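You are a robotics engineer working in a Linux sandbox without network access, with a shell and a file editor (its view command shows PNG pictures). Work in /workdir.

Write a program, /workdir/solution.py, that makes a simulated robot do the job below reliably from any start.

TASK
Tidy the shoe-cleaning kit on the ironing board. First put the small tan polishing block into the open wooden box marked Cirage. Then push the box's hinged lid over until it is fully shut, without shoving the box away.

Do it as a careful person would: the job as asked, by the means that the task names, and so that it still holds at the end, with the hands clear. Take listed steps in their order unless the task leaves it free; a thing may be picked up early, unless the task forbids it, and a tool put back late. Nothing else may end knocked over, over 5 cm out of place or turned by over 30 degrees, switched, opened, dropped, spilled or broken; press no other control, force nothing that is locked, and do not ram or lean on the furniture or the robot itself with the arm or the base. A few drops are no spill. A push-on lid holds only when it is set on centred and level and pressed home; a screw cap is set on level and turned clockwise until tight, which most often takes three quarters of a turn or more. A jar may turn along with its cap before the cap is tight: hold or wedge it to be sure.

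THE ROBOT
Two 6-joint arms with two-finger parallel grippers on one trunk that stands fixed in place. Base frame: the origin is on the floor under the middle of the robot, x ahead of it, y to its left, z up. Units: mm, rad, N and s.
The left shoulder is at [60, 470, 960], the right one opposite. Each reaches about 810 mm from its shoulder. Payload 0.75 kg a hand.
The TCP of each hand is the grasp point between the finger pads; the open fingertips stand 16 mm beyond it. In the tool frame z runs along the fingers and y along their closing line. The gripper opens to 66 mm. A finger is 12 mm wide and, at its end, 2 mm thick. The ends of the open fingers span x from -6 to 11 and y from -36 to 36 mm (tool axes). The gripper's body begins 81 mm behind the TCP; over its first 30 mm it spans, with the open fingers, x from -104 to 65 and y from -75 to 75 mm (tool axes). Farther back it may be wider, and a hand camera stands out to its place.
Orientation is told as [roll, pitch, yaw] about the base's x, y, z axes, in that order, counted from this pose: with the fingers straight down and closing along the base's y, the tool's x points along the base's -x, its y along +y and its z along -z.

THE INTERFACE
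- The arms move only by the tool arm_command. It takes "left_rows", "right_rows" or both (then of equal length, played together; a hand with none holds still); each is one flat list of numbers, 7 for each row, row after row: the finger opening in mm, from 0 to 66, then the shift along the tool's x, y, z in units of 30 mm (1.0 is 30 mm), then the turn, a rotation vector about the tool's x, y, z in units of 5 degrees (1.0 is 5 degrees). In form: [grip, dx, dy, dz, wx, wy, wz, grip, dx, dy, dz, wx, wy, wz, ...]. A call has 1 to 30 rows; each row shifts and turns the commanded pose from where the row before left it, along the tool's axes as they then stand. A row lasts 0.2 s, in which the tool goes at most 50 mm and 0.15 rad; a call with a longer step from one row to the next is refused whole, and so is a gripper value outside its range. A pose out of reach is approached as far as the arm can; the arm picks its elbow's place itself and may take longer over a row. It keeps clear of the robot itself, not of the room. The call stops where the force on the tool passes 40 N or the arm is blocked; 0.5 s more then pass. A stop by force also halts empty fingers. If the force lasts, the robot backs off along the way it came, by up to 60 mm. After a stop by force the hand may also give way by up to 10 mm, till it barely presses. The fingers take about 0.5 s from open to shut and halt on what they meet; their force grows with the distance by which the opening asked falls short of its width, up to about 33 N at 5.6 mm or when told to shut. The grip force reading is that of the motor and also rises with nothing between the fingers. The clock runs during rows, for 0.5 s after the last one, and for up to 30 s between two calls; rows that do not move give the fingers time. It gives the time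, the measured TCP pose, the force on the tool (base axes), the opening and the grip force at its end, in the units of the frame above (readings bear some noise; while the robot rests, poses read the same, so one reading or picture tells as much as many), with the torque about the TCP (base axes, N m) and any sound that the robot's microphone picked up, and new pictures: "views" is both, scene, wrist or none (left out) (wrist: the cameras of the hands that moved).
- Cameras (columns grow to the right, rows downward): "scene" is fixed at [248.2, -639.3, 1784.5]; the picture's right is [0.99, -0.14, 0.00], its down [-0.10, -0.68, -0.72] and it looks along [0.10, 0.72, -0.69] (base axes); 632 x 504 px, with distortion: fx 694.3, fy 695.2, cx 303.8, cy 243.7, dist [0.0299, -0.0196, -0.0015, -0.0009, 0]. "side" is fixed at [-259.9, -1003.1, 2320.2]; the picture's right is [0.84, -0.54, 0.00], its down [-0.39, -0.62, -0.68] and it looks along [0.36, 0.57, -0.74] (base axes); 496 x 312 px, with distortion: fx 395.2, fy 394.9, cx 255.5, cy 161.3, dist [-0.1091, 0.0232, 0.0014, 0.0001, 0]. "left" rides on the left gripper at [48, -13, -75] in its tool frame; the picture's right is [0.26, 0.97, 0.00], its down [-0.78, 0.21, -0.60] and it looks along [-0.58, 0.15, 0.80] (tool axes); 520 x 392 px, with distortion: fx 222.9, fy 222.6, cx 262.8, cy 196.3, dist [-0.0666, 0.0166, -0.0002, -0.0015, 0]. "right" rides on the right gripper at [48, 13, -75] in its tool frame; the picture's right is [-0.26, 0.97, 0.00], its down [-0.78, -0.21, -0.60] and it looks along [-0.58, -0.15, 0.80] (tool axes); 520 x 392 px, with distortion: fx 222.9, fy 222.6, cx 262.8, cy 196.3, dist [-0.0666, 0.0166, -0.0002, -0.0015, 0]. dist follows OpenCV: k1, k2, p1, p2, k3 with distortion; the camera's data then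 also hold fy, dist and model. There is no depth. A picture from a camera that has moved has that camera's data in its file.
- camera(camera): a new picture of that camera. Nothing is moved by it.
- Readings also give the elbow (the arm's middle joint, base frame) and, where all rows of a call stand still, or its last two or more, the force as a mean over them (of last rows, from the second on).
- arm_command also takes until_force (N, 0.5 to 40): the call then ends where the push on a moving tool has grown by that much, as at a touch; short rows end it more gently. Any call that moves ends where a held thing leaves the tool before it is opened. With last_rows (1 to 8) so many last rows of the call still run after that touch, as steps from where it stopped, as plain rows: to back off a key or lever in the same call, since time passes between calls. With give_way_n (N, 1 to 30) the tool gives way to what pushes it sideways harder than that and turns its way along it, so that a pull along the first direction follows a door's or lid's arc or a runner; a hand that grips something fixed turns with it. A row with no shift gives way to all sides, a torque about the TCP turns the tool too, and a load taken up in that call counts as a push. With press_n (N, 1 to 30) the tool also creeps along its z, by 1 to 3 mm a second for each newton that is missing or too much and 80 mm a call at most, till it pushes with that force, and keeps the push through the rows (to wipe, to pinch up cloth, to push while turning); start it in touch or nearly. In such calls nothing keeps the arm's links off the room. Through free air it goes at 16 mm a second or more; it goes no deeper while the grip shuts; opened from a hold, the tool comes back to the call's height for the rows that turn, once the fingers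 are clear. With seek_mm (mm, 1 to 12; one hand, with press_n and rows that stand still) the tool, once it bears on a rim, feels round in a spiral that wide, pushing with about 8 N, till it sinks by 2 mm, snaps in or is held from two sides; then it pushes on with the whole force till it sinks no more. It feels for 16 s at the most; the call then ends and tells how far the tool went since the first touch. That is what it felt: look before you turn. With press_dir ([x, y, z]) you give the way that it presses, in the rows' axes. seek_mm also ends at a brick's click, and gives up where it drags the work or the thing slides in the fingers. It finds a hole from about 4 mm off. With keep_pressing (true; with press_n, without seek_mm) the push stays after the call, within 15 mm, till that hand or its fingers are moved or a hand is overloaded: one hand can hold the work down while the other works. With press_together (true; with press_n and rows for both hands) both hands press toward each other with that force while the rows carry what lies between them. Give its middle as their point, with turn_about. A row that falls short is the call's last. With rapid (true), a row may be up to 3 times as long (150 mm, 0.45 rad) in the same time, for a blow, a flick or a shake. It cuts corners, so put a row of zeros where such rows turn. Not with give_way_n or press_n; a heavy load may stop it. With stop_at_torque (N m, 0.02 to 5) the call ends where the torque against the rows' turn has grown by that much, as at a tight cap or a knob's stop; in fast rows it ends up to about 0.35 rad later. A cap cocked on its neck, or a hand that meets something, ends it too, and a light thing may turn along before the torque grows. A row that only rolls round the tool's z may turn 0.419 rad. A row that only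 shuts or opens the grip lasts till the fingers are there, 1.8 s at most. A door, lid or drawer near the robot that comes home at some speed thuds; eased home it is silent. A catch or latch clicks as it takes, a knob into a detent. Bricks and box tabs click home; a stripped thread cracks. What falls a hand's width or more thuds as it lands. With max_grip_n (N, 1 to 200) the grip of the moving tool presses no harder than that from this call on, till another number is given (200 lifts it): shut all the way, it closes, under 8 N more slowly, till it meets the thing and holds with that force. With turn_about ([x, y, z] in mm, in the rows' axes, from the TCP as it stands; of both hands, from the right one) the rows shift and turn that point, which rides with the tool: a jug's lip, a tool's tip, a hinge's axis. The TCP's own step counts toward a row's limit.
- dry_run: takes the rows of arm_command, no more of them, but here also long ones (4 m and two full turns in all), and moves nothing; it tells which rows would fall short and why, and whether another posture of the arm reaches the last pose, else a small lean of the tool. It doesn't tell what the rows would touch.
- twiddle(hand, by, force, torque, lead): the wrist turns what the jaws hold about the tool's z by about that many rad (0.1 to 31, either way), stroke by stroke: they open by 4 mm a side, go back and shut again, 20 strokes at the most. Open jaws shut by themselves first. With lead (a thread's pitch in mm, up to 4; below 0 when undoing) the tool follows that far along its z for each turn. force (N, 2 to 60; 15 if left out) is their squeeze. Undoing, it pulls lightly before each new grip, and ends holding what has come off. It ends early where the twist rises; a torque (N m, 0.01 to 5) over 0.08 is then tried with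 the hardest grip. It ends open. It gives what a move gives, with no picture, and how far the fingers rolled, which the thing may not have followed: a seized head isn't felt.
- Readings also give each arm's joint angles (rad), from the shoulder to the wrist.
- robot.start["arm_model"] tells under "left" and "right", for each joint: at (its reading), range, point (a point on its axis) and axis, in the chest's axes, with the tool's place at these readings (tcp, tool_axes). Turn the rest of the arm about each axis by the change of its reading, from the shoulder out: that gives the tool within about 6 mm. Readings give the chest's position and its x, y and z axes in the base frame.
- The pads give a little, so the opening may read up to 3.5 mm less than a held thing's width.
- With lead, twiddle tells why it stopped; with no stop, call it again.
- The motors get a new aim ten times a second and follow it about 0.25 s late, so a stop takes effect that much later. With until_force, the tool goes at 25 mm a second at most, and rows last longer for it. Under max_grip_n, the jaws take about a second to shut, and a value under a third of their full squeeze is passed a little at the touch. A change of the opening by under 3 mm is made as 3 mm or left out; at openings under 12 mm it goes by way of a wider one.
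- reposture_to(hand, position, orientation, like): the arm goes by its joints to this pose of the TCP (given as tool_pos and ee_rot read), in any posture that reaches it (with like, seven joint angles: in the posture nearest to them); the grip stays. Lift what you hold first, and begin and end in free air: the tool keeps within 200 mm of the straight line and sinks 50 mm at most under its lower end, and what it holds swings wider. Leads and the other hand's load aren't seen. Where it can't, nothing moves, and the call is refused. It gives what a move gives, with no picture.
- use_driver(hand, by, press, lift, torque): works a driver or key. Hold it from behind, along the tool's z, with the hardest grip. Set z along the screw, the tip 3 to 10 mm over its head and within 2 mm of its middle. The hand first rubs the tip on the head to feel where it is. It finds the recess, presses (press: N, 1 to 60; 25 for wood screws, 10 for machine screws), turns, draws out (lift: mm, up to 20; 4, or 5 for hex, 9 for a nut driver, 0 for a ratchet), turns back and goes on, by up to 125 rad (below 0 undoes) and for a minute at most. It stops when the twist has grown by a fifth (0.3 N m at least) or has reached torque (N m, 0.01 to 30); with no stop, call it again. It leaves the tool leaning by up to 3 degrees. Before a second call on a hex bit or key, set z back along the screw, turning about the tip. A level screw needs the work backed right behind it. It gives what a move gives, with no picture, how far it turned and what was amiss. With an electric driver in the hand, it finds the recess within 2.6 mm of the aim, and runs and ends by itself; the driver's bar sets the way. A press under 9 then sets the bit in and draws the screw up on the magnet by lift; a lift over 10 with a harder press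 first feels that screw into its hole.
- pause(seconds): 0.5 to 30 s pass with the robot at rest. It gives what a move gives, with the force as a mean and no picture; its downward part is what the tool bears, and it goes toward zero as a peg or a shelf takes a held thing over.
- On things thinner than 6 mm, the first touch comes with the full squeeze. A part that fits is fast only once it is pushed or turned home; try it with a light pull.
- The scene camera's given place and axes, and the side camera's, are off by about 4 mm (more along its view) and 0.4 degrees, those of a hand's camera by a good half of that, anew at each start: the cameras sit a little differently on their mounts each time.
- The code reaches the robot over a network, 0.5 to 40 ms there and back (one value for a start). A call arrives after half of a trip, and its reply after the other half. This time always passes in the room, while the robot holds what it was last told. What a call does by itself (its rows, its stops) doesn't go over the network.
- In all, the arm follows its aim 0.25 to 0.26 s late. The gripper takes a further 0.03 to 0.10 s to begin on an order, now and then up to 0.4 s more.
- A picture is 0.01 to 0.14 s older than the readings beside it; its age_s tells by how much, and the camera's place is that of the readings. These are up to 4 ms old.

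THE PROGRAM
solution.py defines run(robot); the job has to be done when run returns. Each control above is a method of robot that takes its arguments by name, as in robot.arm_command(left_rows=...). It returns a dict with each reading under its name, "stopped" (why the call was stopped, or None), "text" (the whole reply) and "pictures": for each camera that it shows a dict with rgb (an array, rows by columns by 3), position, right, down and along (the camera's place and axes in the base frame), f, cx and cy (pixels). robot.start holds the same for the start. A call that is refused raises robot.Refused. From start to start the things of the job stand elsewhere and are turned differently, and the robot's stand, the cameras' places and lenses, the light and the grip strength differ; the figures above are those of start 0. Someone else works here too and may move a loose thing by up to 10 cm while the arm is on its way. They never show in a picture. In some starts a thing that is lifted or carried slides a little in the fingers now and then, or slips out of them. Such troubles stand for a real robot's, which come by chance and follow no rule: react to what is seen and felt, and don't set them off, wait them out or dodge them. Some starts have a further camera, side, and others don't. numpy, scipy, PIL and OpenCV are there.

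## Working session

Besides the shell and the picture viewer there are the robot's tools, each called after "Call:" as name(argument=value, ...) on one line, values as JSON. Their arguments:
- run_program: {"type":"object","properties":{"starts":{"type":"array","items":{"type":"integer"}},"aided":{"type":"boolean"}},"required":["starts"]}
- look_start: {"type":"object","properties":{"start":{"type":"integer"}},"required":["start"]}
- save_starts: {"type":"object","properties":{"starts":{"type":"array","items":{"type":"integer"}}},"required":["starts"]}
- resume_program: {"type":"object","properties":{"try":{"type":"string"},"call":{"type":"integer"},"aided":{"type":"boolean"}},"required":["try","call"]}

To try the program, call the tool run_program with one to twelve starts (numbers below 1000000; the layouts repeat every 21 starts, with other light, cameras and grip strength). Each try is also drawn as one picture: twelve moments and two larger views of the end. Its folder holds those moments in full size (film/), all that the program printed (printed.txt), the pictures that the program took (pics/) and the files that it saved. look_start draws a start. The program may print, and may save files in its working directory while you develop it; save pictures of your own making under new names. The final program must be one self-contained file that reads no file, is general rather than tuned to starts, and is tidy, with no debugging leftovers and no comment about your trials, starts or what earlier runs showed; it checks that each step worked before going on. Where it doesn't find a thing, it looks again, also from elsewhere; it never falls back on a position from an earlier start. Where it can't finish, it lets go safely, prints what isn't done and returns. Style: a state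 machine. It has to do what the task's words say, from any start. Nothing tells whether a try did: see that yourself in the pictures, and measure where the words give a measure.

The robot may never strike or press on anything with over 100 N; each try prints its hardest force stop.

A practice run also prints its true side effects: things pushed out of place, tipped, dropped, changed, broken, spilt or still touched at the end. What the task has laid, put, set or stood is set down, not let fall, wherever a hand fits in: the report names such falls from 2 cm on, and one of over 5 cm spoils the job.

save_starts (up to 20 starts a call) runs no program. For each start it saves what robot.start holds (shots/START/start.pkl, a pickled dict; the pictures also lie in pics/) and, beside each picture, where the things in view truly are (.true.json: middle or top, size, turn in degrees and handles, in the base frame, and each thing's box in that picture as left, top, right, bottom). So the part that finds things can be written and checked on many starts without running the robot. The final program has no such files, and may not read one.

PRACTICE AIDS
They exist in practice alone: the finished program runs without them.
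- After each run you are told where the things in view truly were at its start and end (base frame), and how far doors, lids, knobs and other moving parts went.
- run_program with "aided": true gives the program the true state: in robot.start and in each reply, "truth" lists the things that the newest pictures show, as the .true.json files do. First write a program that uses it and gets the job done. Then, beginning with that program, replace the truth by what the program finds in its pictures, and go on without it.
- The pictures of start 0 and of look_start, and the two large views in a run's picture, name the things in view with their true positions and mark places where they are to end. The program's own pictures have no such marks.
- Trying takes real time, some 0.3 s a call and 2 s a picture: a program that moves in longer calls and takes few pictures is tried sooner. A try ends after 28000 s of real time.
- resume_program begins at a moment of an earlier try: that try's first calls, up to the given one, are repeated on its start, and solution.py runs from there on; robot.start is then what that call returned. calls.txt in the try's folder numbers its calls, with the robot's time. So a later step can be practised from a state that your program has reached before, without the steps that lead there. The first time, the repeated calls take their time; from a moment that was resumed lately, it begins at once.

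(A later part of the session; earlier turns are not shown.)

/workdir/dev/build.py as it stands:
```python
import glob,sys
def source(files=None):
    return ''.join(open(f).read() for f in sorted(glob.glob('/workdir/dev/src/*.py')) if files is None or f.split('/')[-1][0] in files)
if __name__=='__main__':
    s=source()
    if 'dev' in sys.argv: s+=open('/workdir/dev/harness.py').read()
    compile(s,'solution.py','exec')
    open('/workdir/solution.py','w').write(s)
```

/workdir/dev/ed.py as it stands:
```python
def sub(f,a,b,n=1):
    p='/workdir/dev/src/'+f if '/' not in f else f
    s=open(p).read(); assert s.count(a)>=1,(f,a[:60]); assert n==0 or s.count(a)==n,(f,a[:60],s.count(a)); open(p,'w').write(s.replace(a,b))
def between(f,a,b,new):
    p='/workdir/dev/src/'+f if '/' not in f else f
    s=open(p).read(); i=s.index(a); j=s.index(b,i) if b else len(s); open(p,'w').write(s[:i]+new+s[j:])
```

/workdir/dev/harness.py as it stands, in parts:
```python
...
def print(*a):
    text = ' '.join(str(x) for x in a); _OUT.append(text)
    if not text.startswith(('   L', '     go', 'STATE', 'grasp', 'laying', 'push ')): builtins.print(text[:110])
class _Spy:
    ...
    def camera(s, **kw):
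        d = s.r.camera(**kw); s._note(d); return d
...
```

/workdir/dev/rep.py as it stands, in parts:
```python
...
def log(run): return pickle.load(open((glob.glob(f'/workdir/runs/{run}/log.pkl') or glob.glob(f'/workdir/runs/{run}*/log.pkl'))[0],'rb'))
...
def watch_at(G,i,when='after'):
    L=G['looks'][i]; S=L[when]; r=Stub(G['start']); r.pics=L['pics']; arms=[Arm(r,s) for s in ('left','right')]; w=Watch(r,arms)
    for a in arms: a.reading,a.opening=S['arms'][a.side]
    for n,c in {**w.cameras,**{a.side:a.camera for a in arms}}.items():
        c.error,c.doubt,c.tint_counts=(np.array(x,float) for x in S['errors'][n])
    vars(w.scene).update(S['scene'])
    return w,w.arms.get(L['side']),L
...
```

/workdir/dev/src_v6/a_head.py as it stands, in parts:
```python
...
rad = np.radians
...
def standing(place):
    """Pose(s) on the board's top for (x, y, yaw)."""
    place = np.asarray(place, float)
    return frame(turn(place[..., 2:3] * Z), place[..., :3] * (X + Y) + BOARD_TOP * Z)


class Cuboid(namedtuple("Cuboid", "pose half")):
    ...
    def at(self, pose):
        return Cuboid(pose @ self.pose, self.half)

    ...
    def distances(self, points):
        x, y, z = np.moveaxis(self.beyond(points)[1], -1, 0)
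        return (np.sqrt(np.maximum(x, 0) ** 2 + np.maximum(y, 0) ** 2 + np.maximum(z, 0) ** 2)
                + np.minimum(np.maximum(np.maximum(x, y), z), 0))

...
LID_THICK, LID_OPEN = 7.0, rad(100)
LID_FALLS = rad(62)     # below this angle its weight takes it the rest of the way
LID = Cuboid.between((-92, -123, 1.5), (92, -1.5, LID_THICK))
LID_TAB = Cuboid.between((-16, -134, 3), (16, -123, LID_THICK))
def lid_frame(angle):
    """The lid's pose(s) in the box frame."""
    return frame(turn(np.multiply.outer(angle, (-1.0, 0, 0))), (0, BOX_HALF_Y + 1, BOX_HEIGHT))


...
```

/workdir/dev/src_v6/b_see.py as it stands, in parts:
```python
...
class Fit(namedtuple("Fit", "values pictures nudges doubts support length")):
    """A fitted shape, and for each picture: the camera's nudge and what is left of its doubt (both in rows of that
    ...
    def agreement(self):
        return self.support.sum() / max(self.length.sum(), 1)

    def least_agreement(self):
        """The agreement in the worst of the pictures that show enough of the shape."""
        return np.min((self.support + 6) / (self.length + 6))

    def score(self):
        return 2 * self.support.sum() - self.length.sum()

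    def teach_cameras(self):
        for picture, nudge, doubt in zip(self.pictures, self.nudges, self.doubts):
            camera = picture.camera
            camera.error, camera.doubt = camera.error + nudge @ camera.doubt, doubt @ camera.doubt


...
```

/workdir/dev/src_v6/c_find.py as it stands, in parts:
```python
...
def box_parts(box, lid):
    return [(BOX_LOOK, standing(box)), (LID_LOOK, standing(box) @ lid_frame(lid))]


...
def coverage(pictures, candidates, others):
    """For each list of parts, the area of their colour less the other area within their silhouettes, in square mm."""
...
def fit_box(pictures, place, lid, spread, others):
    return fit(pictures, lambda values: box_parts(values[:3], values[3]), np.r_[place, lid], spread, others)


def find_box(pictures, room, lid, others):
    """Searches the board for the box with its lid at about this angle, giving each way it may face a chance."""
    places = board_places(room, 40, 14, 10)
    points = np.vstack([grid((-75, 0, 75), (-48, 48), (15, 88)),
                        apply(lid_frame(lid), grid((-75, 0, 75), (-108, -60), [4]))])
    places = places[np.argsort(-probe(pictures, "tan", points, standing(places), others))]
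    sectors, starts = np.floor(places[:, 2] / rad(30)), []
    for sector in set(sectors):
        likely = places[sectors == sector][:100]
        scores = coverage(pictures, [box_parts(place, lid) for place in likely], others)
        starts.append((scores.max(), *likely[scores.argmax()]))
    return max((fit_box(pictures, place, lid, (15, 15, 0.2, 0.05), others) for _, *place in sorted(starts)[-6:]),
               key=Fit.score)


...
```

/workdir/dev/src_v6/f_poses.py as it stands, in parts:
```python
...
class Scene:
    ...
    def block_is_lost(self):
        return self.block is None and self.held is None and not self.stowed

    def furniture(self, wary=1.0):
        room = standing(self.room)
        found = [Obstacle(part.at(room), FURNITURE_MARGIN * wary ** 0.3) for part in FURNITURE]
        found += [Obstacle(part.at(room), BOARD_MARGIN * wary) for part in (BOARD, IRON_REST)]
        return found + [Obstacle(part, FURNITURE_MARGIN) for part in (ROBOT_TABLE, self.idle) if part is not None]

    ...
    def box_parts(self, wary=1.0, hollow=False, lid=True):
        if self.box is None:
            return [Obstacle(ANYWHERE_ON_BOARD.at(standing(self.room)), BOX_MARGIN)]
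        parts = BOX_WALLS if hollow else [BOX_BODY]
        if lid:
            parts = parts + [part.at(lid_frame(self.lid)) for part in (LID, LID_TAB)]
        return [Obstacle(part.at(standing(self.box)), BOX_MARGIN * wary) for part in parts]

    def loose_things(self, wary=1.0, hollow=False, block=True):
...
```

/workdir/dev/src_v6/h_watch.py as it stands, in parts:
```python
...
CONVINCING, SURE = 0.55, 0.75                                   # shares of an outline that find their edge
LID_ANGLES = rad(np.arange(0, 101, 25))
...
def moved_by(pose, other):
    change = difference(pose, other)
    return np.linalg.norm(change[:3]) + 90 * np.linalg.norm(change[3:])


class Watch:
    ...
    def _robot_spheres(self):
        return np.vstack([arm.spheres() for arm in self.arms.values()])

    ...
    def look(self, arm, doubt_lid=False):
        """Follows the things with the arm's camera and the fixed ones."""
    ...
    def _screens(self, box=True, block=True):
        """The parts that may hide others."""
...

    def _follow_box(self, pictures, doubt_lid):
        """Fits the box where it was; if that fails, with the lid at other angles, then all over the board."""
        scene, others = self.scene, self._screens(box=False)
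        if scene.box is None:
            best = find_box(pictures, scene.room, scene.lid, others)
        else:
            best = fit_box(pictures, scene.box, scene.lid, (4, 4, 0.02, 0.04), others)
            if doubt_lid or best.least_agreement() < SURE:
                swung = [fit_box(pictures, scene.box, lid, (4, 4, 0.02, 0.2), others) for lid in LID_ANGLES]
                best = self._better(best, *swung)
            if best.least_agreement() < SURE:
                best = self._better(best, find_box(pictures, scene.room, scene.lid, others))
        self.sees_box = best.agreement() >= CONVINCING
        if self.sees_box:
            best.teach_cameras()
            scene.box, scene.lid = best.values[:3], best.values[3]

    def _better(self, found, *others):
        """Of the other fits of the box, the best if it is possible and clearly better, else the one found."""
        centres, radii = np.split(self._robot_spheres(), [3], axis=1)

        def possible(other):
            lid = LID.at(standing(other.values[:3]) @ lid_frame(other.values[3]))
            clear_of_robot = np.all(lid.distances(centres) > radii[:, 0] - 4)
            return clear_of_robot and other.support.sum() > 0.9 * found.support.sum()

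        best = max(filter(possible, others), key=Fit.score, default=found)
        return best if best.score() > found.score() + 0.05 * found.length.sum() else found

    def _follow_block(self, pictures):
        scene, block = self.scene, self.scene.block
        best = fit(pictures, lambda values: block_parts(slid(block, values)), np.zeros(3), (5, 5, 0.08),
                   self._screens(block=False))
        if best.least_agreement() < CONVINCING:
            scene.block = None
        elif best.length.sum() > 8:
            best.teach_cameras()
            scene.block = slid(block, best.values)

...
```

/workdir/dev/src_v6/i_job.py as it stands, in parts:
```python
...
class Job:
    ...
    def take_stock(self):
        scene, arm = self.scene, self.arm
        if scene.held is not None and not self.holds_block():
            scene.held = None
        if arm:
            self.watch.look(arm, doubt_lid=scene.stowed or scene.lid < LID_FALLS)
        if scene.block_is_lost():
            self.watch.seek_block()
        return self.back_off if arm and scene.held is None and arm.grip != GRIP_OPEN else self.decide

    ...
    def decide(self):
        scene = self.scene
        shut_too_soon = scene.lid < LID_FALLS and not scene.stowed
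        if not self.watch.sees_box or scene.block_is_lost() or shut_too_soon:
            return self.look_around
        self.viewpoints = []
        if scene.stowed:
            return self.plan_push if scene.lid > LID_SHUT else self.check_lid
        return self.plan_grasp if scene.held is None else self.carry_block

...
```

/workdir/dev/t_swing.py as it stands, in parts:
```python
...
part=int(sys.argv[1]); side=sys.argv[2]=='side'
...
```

View /workdir/dev/o.png

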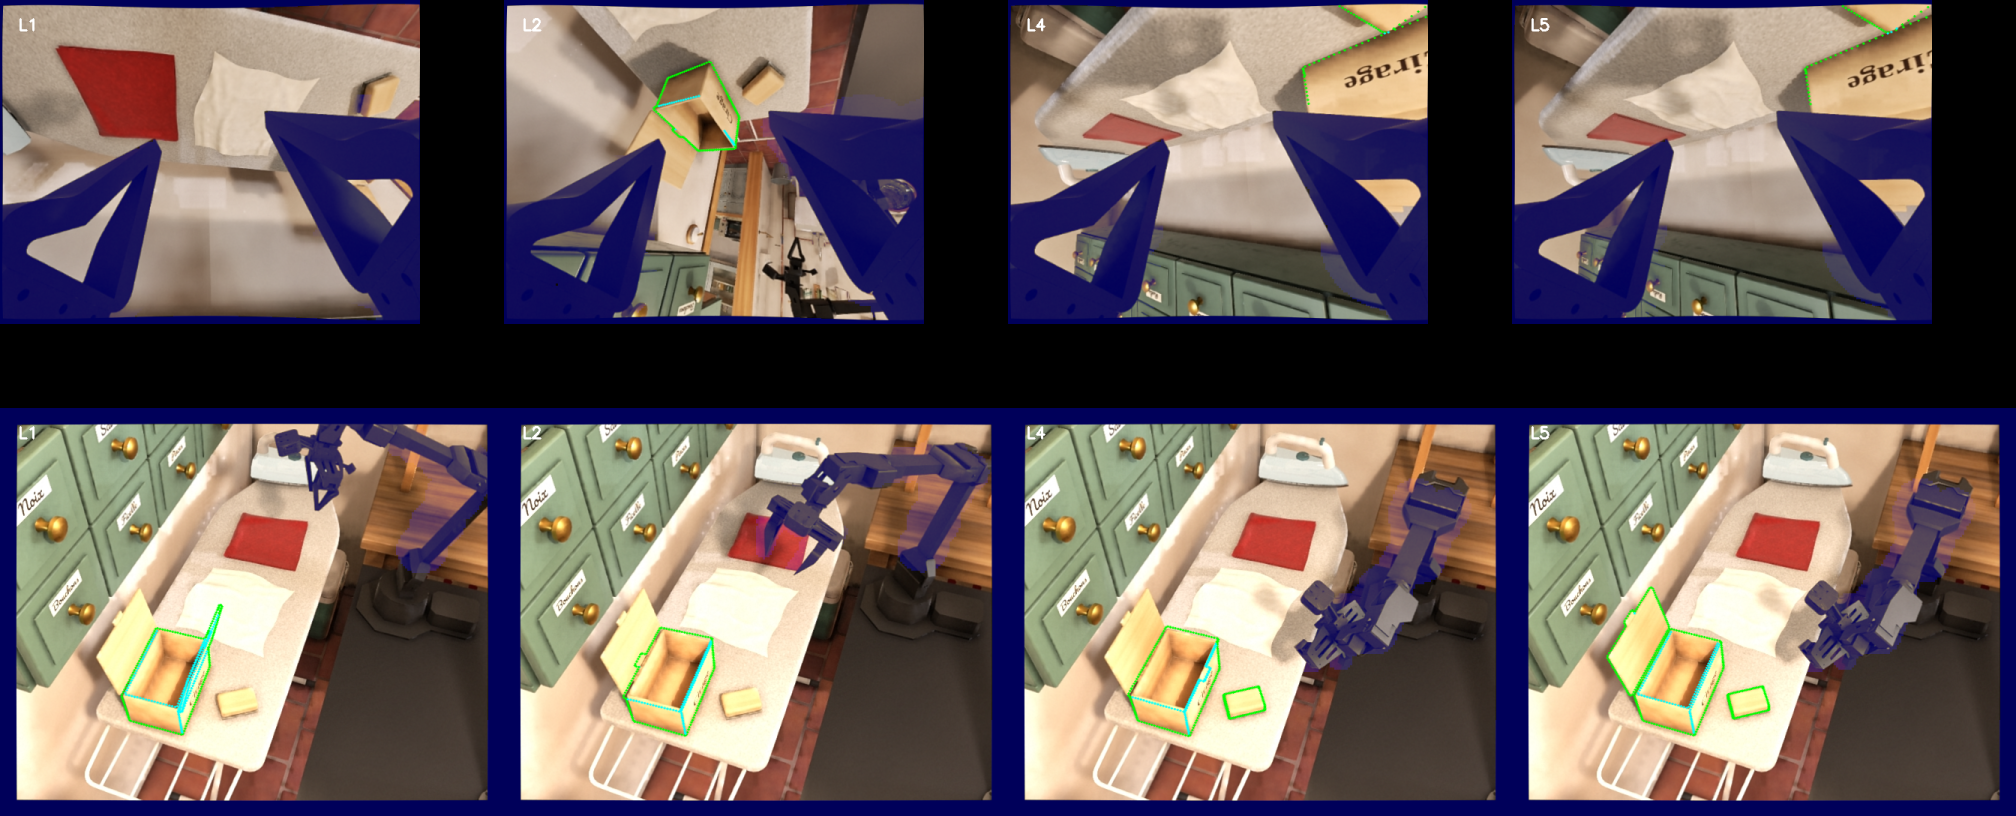

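```bash
cd /workdir/dev; pkill -f t_swing.py; cat ed.py; cat > e11.py <<'E'
from ed import *
sub('c_find','''    return max((fit_box(pictures, place, lid, (15, 15, 0.2, 0.05), others) for _, *place in sorted(starts)[-6:]),
               key=Fit.score)
''','''    best = max((fit_from(place) for _, *place in sorted(starts)[-6:]), key=Fit.score)
    return max(best, fit_from(best.values[:3] + np.pi * Z), key=Fit.score)
''')
sub('c_find','''giving each way it may face a chance."""
''','''giving each way it may face a chance."""
    def fit_from(place):
        return fit_box(pictures, place, lid, (15, 15, 0.2, 0.05), others)

''')
between('h_watch','    def _follow_box','    def _follow_block','''    def _follow_box(self, pictures, doubt_lid):
        """Fits the box where it was; if that fails, also with the lid at other angles, and all over the board.

        A box that has not been found yet has to show to the hand camera.
        """
        scene, others = self.scene, self._screens(box=False)
        if scene.box is None:
            best = find_box(pictures, scene.room, scene.lid, others)
        else:
            best, rivals = fit_box(pictures, scene.box, scene.lid, (4, 4, 0.02, 0.04), others), []
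            if doubt_lid or best.least_agreement() < SURE:
                rivals += [fit_box(pictures, scene.box, lid, (4, 4, 0.02, 0.2), others) for lid in LID_ANGLES]
            if best.least_agreement() < SURE:
                rivals += [find_box(pictures, scene.room, scene.lid, others)]
            best = self._better(best, rivals, others)
        self.sees_box = best.agreement() >= CONVINCING and (scene.box is not None or best.length[0] > 40)
        if self.sees_box:
            best.teach_cameras()
            scene.box, scene.lid = best.values[:3], best.values[3]

    def _better(self, found, rivals, others):
        """The fit found, unless a possible rival is clearly better by its edges and the tan area that it explains."""
        centres, radii = np.split(self._robot_spheres(), [3], axis=1)

        def possible(rival):
            lid = LID.at(standing(rival.values[:3]) @ lid_frame(rival.values[3]))
            return np.all(lid.distances(centres) > radii[:, 0] - 4)

        fits = [found, *filter(possible, rivals)]
        areas = coverage(found.pictures, [box_parts(one.values[:3], one.values[3]) for one in fits], others)
        return fits[np.argmax(areas / 200 + [one.score() + 30 * (one is found) for one in fits])]

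''')
sub('f_poses','''        if lid:
            parts = parts + [part.at(lid_frame(self.lid)) for part in (LID, LID_TAB)]
''','''        if lid:
            angles = [self.lid, LID_OPEN] if self.is_shut_too_soon() else [self.lid]
            parts = parts + [part.at(lid_frame(angle)) for angle in angles for part in (LID, LID_TAB)]
''')
sub('f_poses','''    def furniture(self''','''    def is_shut_too_soon(self):
        """Whether the lid seems to be down though it has not been pushed; it may then as well be open still."""
        return self.lid < LID_FALLS and not self.stowed

    def furniture(self''')
sub('i_job','''        shut_too_soon = scene.lid < LID_FALLS and not scene.stowed
        if not self.watch.sees_box or scene.block_is_lost() or shut_too_soon:''','''        if not self.watch.sees_box or scene.block_is_lost() or scene.is_shut_too_soon():''')
sub('i_job','''doubt_lid=scene.stowed or scene.lid < LID_FALLS)''','''doubt_lid=scene.stowed or scene.is_shut_too_soon())''')
E
python e11.py; diff -r src src_v6 | head -120
```

```text
def sub(f,a,b,n=1):
    p='/workdir/dev/src/'+f if '/' not in f else f
    s=open(p).read(); assert s.count(a)>=1,(f,a[:60]); assert n==0 or s.count(a)==n,(f,a[:60],s.count(a)); open(p,'w').write(s.replace(a,b))
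def between(f,a,b,new):
    p='/workdir/dev/src/'+f if '/' not in f else f
    s=open(p).read(); i=s.index(a); j=s.index(b,i) if b else len(s); open(p,'w').write(s[:i]+new+s[j:])Traceback (most recent call last):
  File "/workdir/dev/e11.py", line 2, in <module>
    sub('c_find','''    return max((fit_box(pictures, place, lid, (15, 15, 0.2, 0.05), others) for _, *place in sorted(starts)[-6:]),
    ~~~^^^^^^^^^^^^^^^^^^^^^^^^^^^^^^^^^^^^^^^^^^^^^^^^^^^^^^^^^^^^^^^^^^^^^^^^^^^^^^^^^^^^^^^^^^^^^^^^^^^^^^^^^^^^^^^^^^^^^^^^^^^^^^
                   key=Fit.score)
                   ^^^^^^^^^^^^^^
    ''','''    best = max((fit_from(place) for _, *place in sorted(starts)[-6:]), key=Fit.score)
    ^^^^^^^^^^^^^^^^^^^^^^^^^^^^^^^^^^^^^^^^^^^^^^^^^^^^^^^^^^^^^^^^^^^^^^^^^^^^^^^^^^^^^^^^^^^^
        return max(best, fit_from(best.values[:3] + np.pi * Z), key=Fit.score)
        ^^^^^^^^^^^^^^^^^^^^^^^^^^^^^^^^^^^^^^^^^^^^^^^^^^^^^^^^^^^^^^^^^^^^^^
    ''')
    ^^^^
  File "/workdir/dev/ed.py", line 3, in sub
    s=open(p).read(); assert s.count(a)>=1,(f,a[:60]); assert n==0 or s.count(a)==n,(f,a[:60],s.count(a)); open(p,'w').write(s.replace(a,b))
      ~~~~^^^
FileNotFoundError: [Errno 2] No such file or directory: '/workdir/dev/src/c_find'
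```

```bash
cd /workdir/dev; sed -i -E "s/(sub|between)\('([a-z]_[a-z]+)'/\1('\2.py'/" e11.py; sed -i 's/rivals += \[find_box(pictures, scene.room, scene.lid, others)\]/rivals += [find_box(pictures, scene.room, scene.lid if scene.stowed else LID_OPEN, others)]/' e11.py; python e11.py; diff -r src_v6 src; awk 'length>120' src/*.py
```

```text
diff -r src_v6/c_find.py src/c_find.py
107a108,110
>     def fit_from(place):
>         return fit_box(pictures, place, lid, (15, 15, 0.2, 0.05), others)
> 
117,118c120,121
<     return max((fit_box(pictures, place, lid, (15, 15, 0.2, 0.05), others) for _, *place in sorted(starts)[-6:]),
<                key=Fit.score)
---
>     best = max((fit_from(place) for _, *place in sorted(starts)[-6:]), key=Fit.score)
>     return max(best, fit_from(best.values[:3] + np.pi * Z), key=Fit.score)
diff -r src_v6/f_poses.py src/f_poses.py
25a26,29
>     def is_shut_too_soon(self):
>         """Whether the lid seems to be down though it has not been pushed; it may then as well be open still."""
>         return self.lid < LID_FALLS and not self.stowed
> 
42c46,47
<             parts = parts + [part.at(lid_frame(self.lid)) for part in (LID, LID_TAB)]
---
>             angles = [self.lid, LID_OPEN] if self.is_shut_too_soon() else [self.lid]
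>             parts = parts + [part.at(lid_frame(angle)) for angle in angles for part in (LID, LID_TAB)]
diff -r src_v6/h_watch.py src/h_watch.py
97c97,100
<         """Fits the box where it was; if that fails, with the lid at other angles, then all over the board."""
---
>         """Fits the box where it was; if that fails, also with the lid at other angles, and all over the board.
> 
>         A box that has not been found yet has to show to the hand camera.
>         """
102c105
<             best = fit_box(pictures, scene.box, scene.lid, (4, 4, 0.02, 0.04), others)
---
>             best, rivals = fit_box(pictures, scene.box, scene.lid, (4, 4, 0.02, 0.04), others), []
104,105c107
<                 swung = [fit_box(pictures, scene.box, lid, (4, 4, 0.02, 0.2), others) for lid in LID_ANGLES]
<                 best = self._better(best, *swung)
---
>                 rivals += [fit_box(pictures, scene.box, lid, (4, 4, 0.02, 0.2), others) for lid in LID_ANGLES]
107,108c109,111
<                 best = self._better(best, find_box(pictures, scene.room, scene.lid, others))
<         self.sees_box = best.agreement() >= CONVINCING
---
>                 rivals += [find_box(pictures, scene.room, scene.lid if scene.stowed else LID_OPEN, others)]
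>             best = self._better(best, rivals, others)
>         self.sees_box = best.agreement() >= CONVINCING and (scene.box is not None or best.length[0] > 40)
113,114c116,117
<     def _better(self, found, *others):
<         """Of the other fits of the box, the best if it is possible and clearly better, else the one found."""
---
>     def _better(self, found, rivals, others):
>         """The fit found, unless a possible rival is clearly better by its edges and the tan area that it explains."""
117,120c120,122
<         def possible(other):
<             lid = LID.at(standing(other.values[:3]) @ lid_frame(other.values[3]))
<             clear_of_robot = np.all(lid.distances(centres) > radii[:, 0] - 4)
<             return clear_of_robot and other.support.sum() > 0.9 * found.support.sum()
---
>         def possible(rival):
>             lid = LID.at(standing(rival.values[:3]) @ lid_frame(rival.values[3]))
>             return np.all(lid.distances(centres) > radii[:, 0] - 4)
122,123c124,126
<         best = max(filter(possible, others), key=Fit.score, default=found)
<         return best if best.score() > found.score() + 0.05 * found.length.sum() else found
---
>         fits = [found, *filter(possible, rivals)]
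>         areas = coverage(found.pictures, [box_parts(one.values[:3], one.values[3]) for one in fits], others)
>         return fits[np.argmax(areas / 200 + [one.score() + 30 * (one is found) for one in fits])]
diff -r src_v6/i_job.py src/i_job.py
53c53
<             self.watch.look(arm, doubt_lid=scene.stowed or scene.lid < LID_FALLS)
---
>             self.watch.look(arm, doubt_lid=scene.stowed or scene.is_shut_too_soon())
66,67c66
<         shut_too_soon = scene.lid < LID_FALLS and not scene.stowed
<         if not self.watch.sees_box or scene.block_is_lost() or shut_too_soon:
---
>         if not self.watch.sees_box or scene.block_is_lost() or scene.is_shut_too_soon():
```

```bash
cd /workdir/dev; cat > t_rep2.py <<'E'
# replay every logged look with the present code, against the truth.  args: part noside|side same|move
from rep import *
import os
part=int(sys.argv[1]); side=sys.argv[2]=='side'; mode=sys.argv[3]; rng=np.random.default_rng(part)
runs=[os.path.basename(p) for p in sorted(sum([glob.glob(f'/workdir/runs/{n}_*') for n in sys.argv[4].split(',')],[]))][::-1][part::2]
bad=n=ns=0; _f=find_box
def find_box(*a):
    global ns; ns+=1; return _f(*a)
for r in runs:
    if r=='017_start511': continue
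    G=log(r)
    if side and 'side' not in G['start']['pictures']: continue
    if not side: G['start']['pictures'].pop('side',None)
    N=len(G['looks'])
    for i in range(1,N) if mode=='same' else rng.choice(np.arange(6,N-3),4,replace=False):
        if r=='023_start609' and i>15: continue
        w,arm,L=watch_at(G,i,'before'); sc=w.scene
        if 'shoe polish box' not in L['truth']: continue
        b=L['truth']['shoe polish box']; tb=np.array([*b['centre'][:2],rad(b['yaw'])]); tl=L['truth']['shoe polish box lid']['now']
        m=0
        if mode!='same': a=rng.uniform(0,7); m=rng.uniform(12,100); sc.box=sc.box+np.r_[m*np.array([np.cos(a),np.sin(a)]),rng.uniform(-.3,.3)*m/100]
        before=sc.lid
        w.look(arm,doubt_lid=L['state']=='check_lid' or L['state']=='take_stock' and (sc.stowed or sc.is_shut_too_soon())); n+=1
        if sc.box is None: print(r,i,'not accepted yet'); continue
        good=L['after']['scene']['box']
        e=min(moved_by(standing(sc.box),standing(tb)),moved_by(standing(sc.box),standing(good)) if moved_by(standing(good),standing(tb))<30 else 999)
        if e>8 or not w.sees_box or abs(np.degrees(sc.lid)-tl)>9: bad+=1; print(r,i,L['state'],'moved %.0f err %.0f lid %.0f -> %.0f true %.0f'%(m,e,np.degrees(before),np.degrees(sc.lid),tl),w.sees_box,flush=True)
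print(bad,'of',n,'searches',ns)
E
export OMP_NUM_THREADS=1; (nohup python t_rep2.py 0 noside same 013,014,015,017,022,023 > a.txt 2>&1 &) ; (nohup python t_rep2.py 1 noside same 013,014,015,017,022,023 > b.txt 2>&1 &); sleep 570; cat a.txt b.txt
```

```text
023_start609 15 take_stock moved 0 err 2 lid -3 -> 109 true 100 True
023_start1043 1 not accepted yet
023_start1043 2 look_around moved 0 err 11 lid 103 -> 100 true 100 True
023_start1043 3 take_stock moved 0 err 291 lid -3 -> -4 true 100 True
```

```bash
cd /workdir/dev; for i in $(seq 56); do pgrep -f t_rep2.py >/dev/null || break; sleep 10; done; cat a.txt b.txt
```

```text
023_start609 15 take_stock moved 0 err 2 lid -3 -> 109 true 100 True
023_start1043 1 not accepted yet
023_start1043 2 look_around moved 0 err 11 lid 103 -> 100 true 100 True
023_start1043 3 take_stock moved 0 err 291 lid -3 -> -4 true 100 True
3 of 789 searches 0
022_start1021 1 not accepted yet
022_start1001 1 not accepted yet
0 of 803 searches 0
```

```bash
cd /workdir/dev; export OMP_NUM_THREADS=1; (nohup python t_rep2.py 0 noside move 014,015,017,022,023 > a.txt 2>&1 &) ; (nohup python t_rep2.py 1 side move 013,014,015,017,022 > b.txt 2>&1 &); sleep 5; for i in $(seq 56); do pgrep -f t_rep2.py >/dev/null || break; sleep 10; done; cat a.txt; echo; cat b.txt
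```

```text
017_start503 24 look_around moved 36 err 11 lid 104 -> 103 true 105 True
1 of 77 searches 0

0 of 48 searches 0
```

```bash
cd /workdir/dev; cat > t_liderr.py <<'E'
import glob,re,sys,numpy as np
for pre in sys.argv[1:]:
    E=[];worst=[]
    for p in sorted(glob.glob(f'/workdir/runs/{pre}_*/dev.txt')):
        st=''; w=(0,)
        for l in open(p):
            if l.startswith('STATE'): st=l.split()[1]
            m=re.search(r'(L\d+) .* lid (-?\d+) .*tl (-?\d+)',l)
            if m and int(m[3])>90 and abs(int(m[2])-int(m[3]))<30:
                e=int(m[2])-int(m[3]); E.append(e)
                if abs(e)>abs(w[0]): w=(e,m[1],st)
        if abs(w[0])>=3: worst.append((p.split('/')[-2][9:],*w))
    E=np.array(E); print(pre,len(E),'mean %.1f sd %.1f'%(E.mean(),E.std()),worst)
E
python t_liderr.py 013 014 015 017 022 023; grep -n "L1[0-9] \|L2[0-4] \|STATE\|laying" ../runs/017_start503/dev.txt | sed -n 10,42p | cut -c1-175
```

```text
013 134 mean 0.1 sd 0.8 []
014 151 mean -0.4 sd 0.7 [('251', -3, 'L50', 'take_stock')]
015 308 mean -0.1 sd 0.6 []
017 369 mean -0.7 sd 3.6 [('505', -3, 'L29', 'lower_block'), ('511', -28, 'L5', 'look_around')]
022 154 mean -0.1 sd 0.9 []
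023 359 mean 0.1 sd 0.7 [('1043', 3, 'L1', 'look_around'), ('608', -3, 'L17', 'carry_block'), ('609', 5, 'L13', 'carry_block'), ('616', 3, 'L23', 'lower_block')]
32:   L10 c42 t119 box[45:48/150:184/25:27] lid 100 eB [-1.7 -0.9 -0.1] tl 100 eK [-0.3 -2.1 -0. ] tilt 23/23 held [ 1.3 -1.2 12.3] w 49.0 d 1.2 F 22
34:   L11 c46 t130 box[34:37/159:192/16:17] lid 100 eB [-1.5 -1.  -0. ] tl 100 eK [ 0.1 -0.8  0.9] tilt 36/35 held [ 1.2 -0.9 11.7] w 49.0 d 0.5 F 7
36:   L12 c50 t135 box[20:21/93:101/14:14] lid 100 eB [-1.8 -0.8  0. ] tl 100 eK [ 0.3 -1.   1.4] tilt 35/34 held [ 2.  -0.6 11.5] w 49.0 d 0.2 F 24
38:   L13 c54 t138 box[96:119/84:91/31:35] lid 100 eB [-1.7 -0.9 -0. ] tl 100 eK [ 0.1 -0.8  2. ] tilt 36/36 held [ 0.5 -0.3 17.3] w 49.0 d 0.5 F 28
40:   L14 c58 t141 box[70:78/69:72/33:36] lid 101 eB [-1.   0.3  0.2] tl 100 eK [2.9 1.3 1.9] tilt 30/31 held [ 0.5 -0.3 17.3] w 49.0 d 3.6 F 12
42:   L15 c62 t143 box[58:64/75:79/32:35] lid 101 eB [-0.5  0.5 -0.3] tl 100 eK [-0.5  0.5  0.3] tilt 37/38 held [ 1.  -0.1 22.1] w 49.0 d 1.5 F 29
43:laying 22 [-44.9  -1.2   0.3  -0.2   0.5   1.4  23.2   2.4   0.    0.2]
44:STATE lower_block
46:   L16 c66 t146 box[47:50/78:83/31:34] lid 101 eB [-0.4  0.2 -0.4] tl 100 eK [2.9 3.1 3.5] tilt 34/35 held [ 1.  -0.1 22.1] w 49.0 d 1.3 F 32
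48:   L17 c70 t149 box[32:38/85:91/33:36] lid 101 eB [-1.1  0.4 -0.8] tl 102 eK [1.7 2.8 2.6] tilt 33/32 held [ 1.  -0.1 22.1] w 49.0 d 1.6 F 35
50:   L18 c76 t154 box[12:14/96:99/46:53] lid 105 eB [-1.   0.1 -0.6] tl 105 eK [1.3 2.7 2.6] tilt 30/30 held [ 1.  -0.1 22.1] w 49.0 d 1.5 F 15
52:   L19 c82 t160 box[13:14/94:98/47:54] lid 105 eB [-1.   0.2 -0.9] tl 105 eK [1.1 3.3 3. ] tilt 30/29 held [ 1.  -0.1 22.1] w 49.0 d 0.8 F 23
53:STATE release_block
55:   L20 c87 t165 box[31:36/82:86/45:53] lid 104 eB [-1.5 -0.3 -0.9] tl 105 d 1.6 F 38
57:   L21 c91 t166 box[86:127/72:77/40:48] lid 106 eB [ 4.2 -2.3 -1.8] tl 105 d 16.0 F 34
59:   L22 c95 t170 box[78:107/73:77/45:53] lid 106 eB [ 5.2 -3.6 -1.8] tl 105 d 5.7 F 27
60:STATE look_around
62:   L23 c100 t176 box[38:46/74:77/49:57] lid 104 eB [ 2.4 -5.6 -1.3] tl 105 d 3.9 F 30
64:   L24 c104 t178 box[62:77/86:92/54:62] lid 105 eB [ 0.2 -0.  -1. ] tl 105 d 9.3 F 26
68:STATE take_stock
70:STATE decide
71:STATE plan_push
73:STATE push_lid
84:STATE take_stock
86:STATE decide
87:STATE check_lid
91:STATE finish
```

```bash
cd /workdir/dev; rm -rf src_v7; cp -r src src_v7; python build.py dev; grep -n "^NO_SIDE\|^SHOVE" ../solution.py
```

```text
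1907:NO_SIDE = True
1908:SHOVE = False
```

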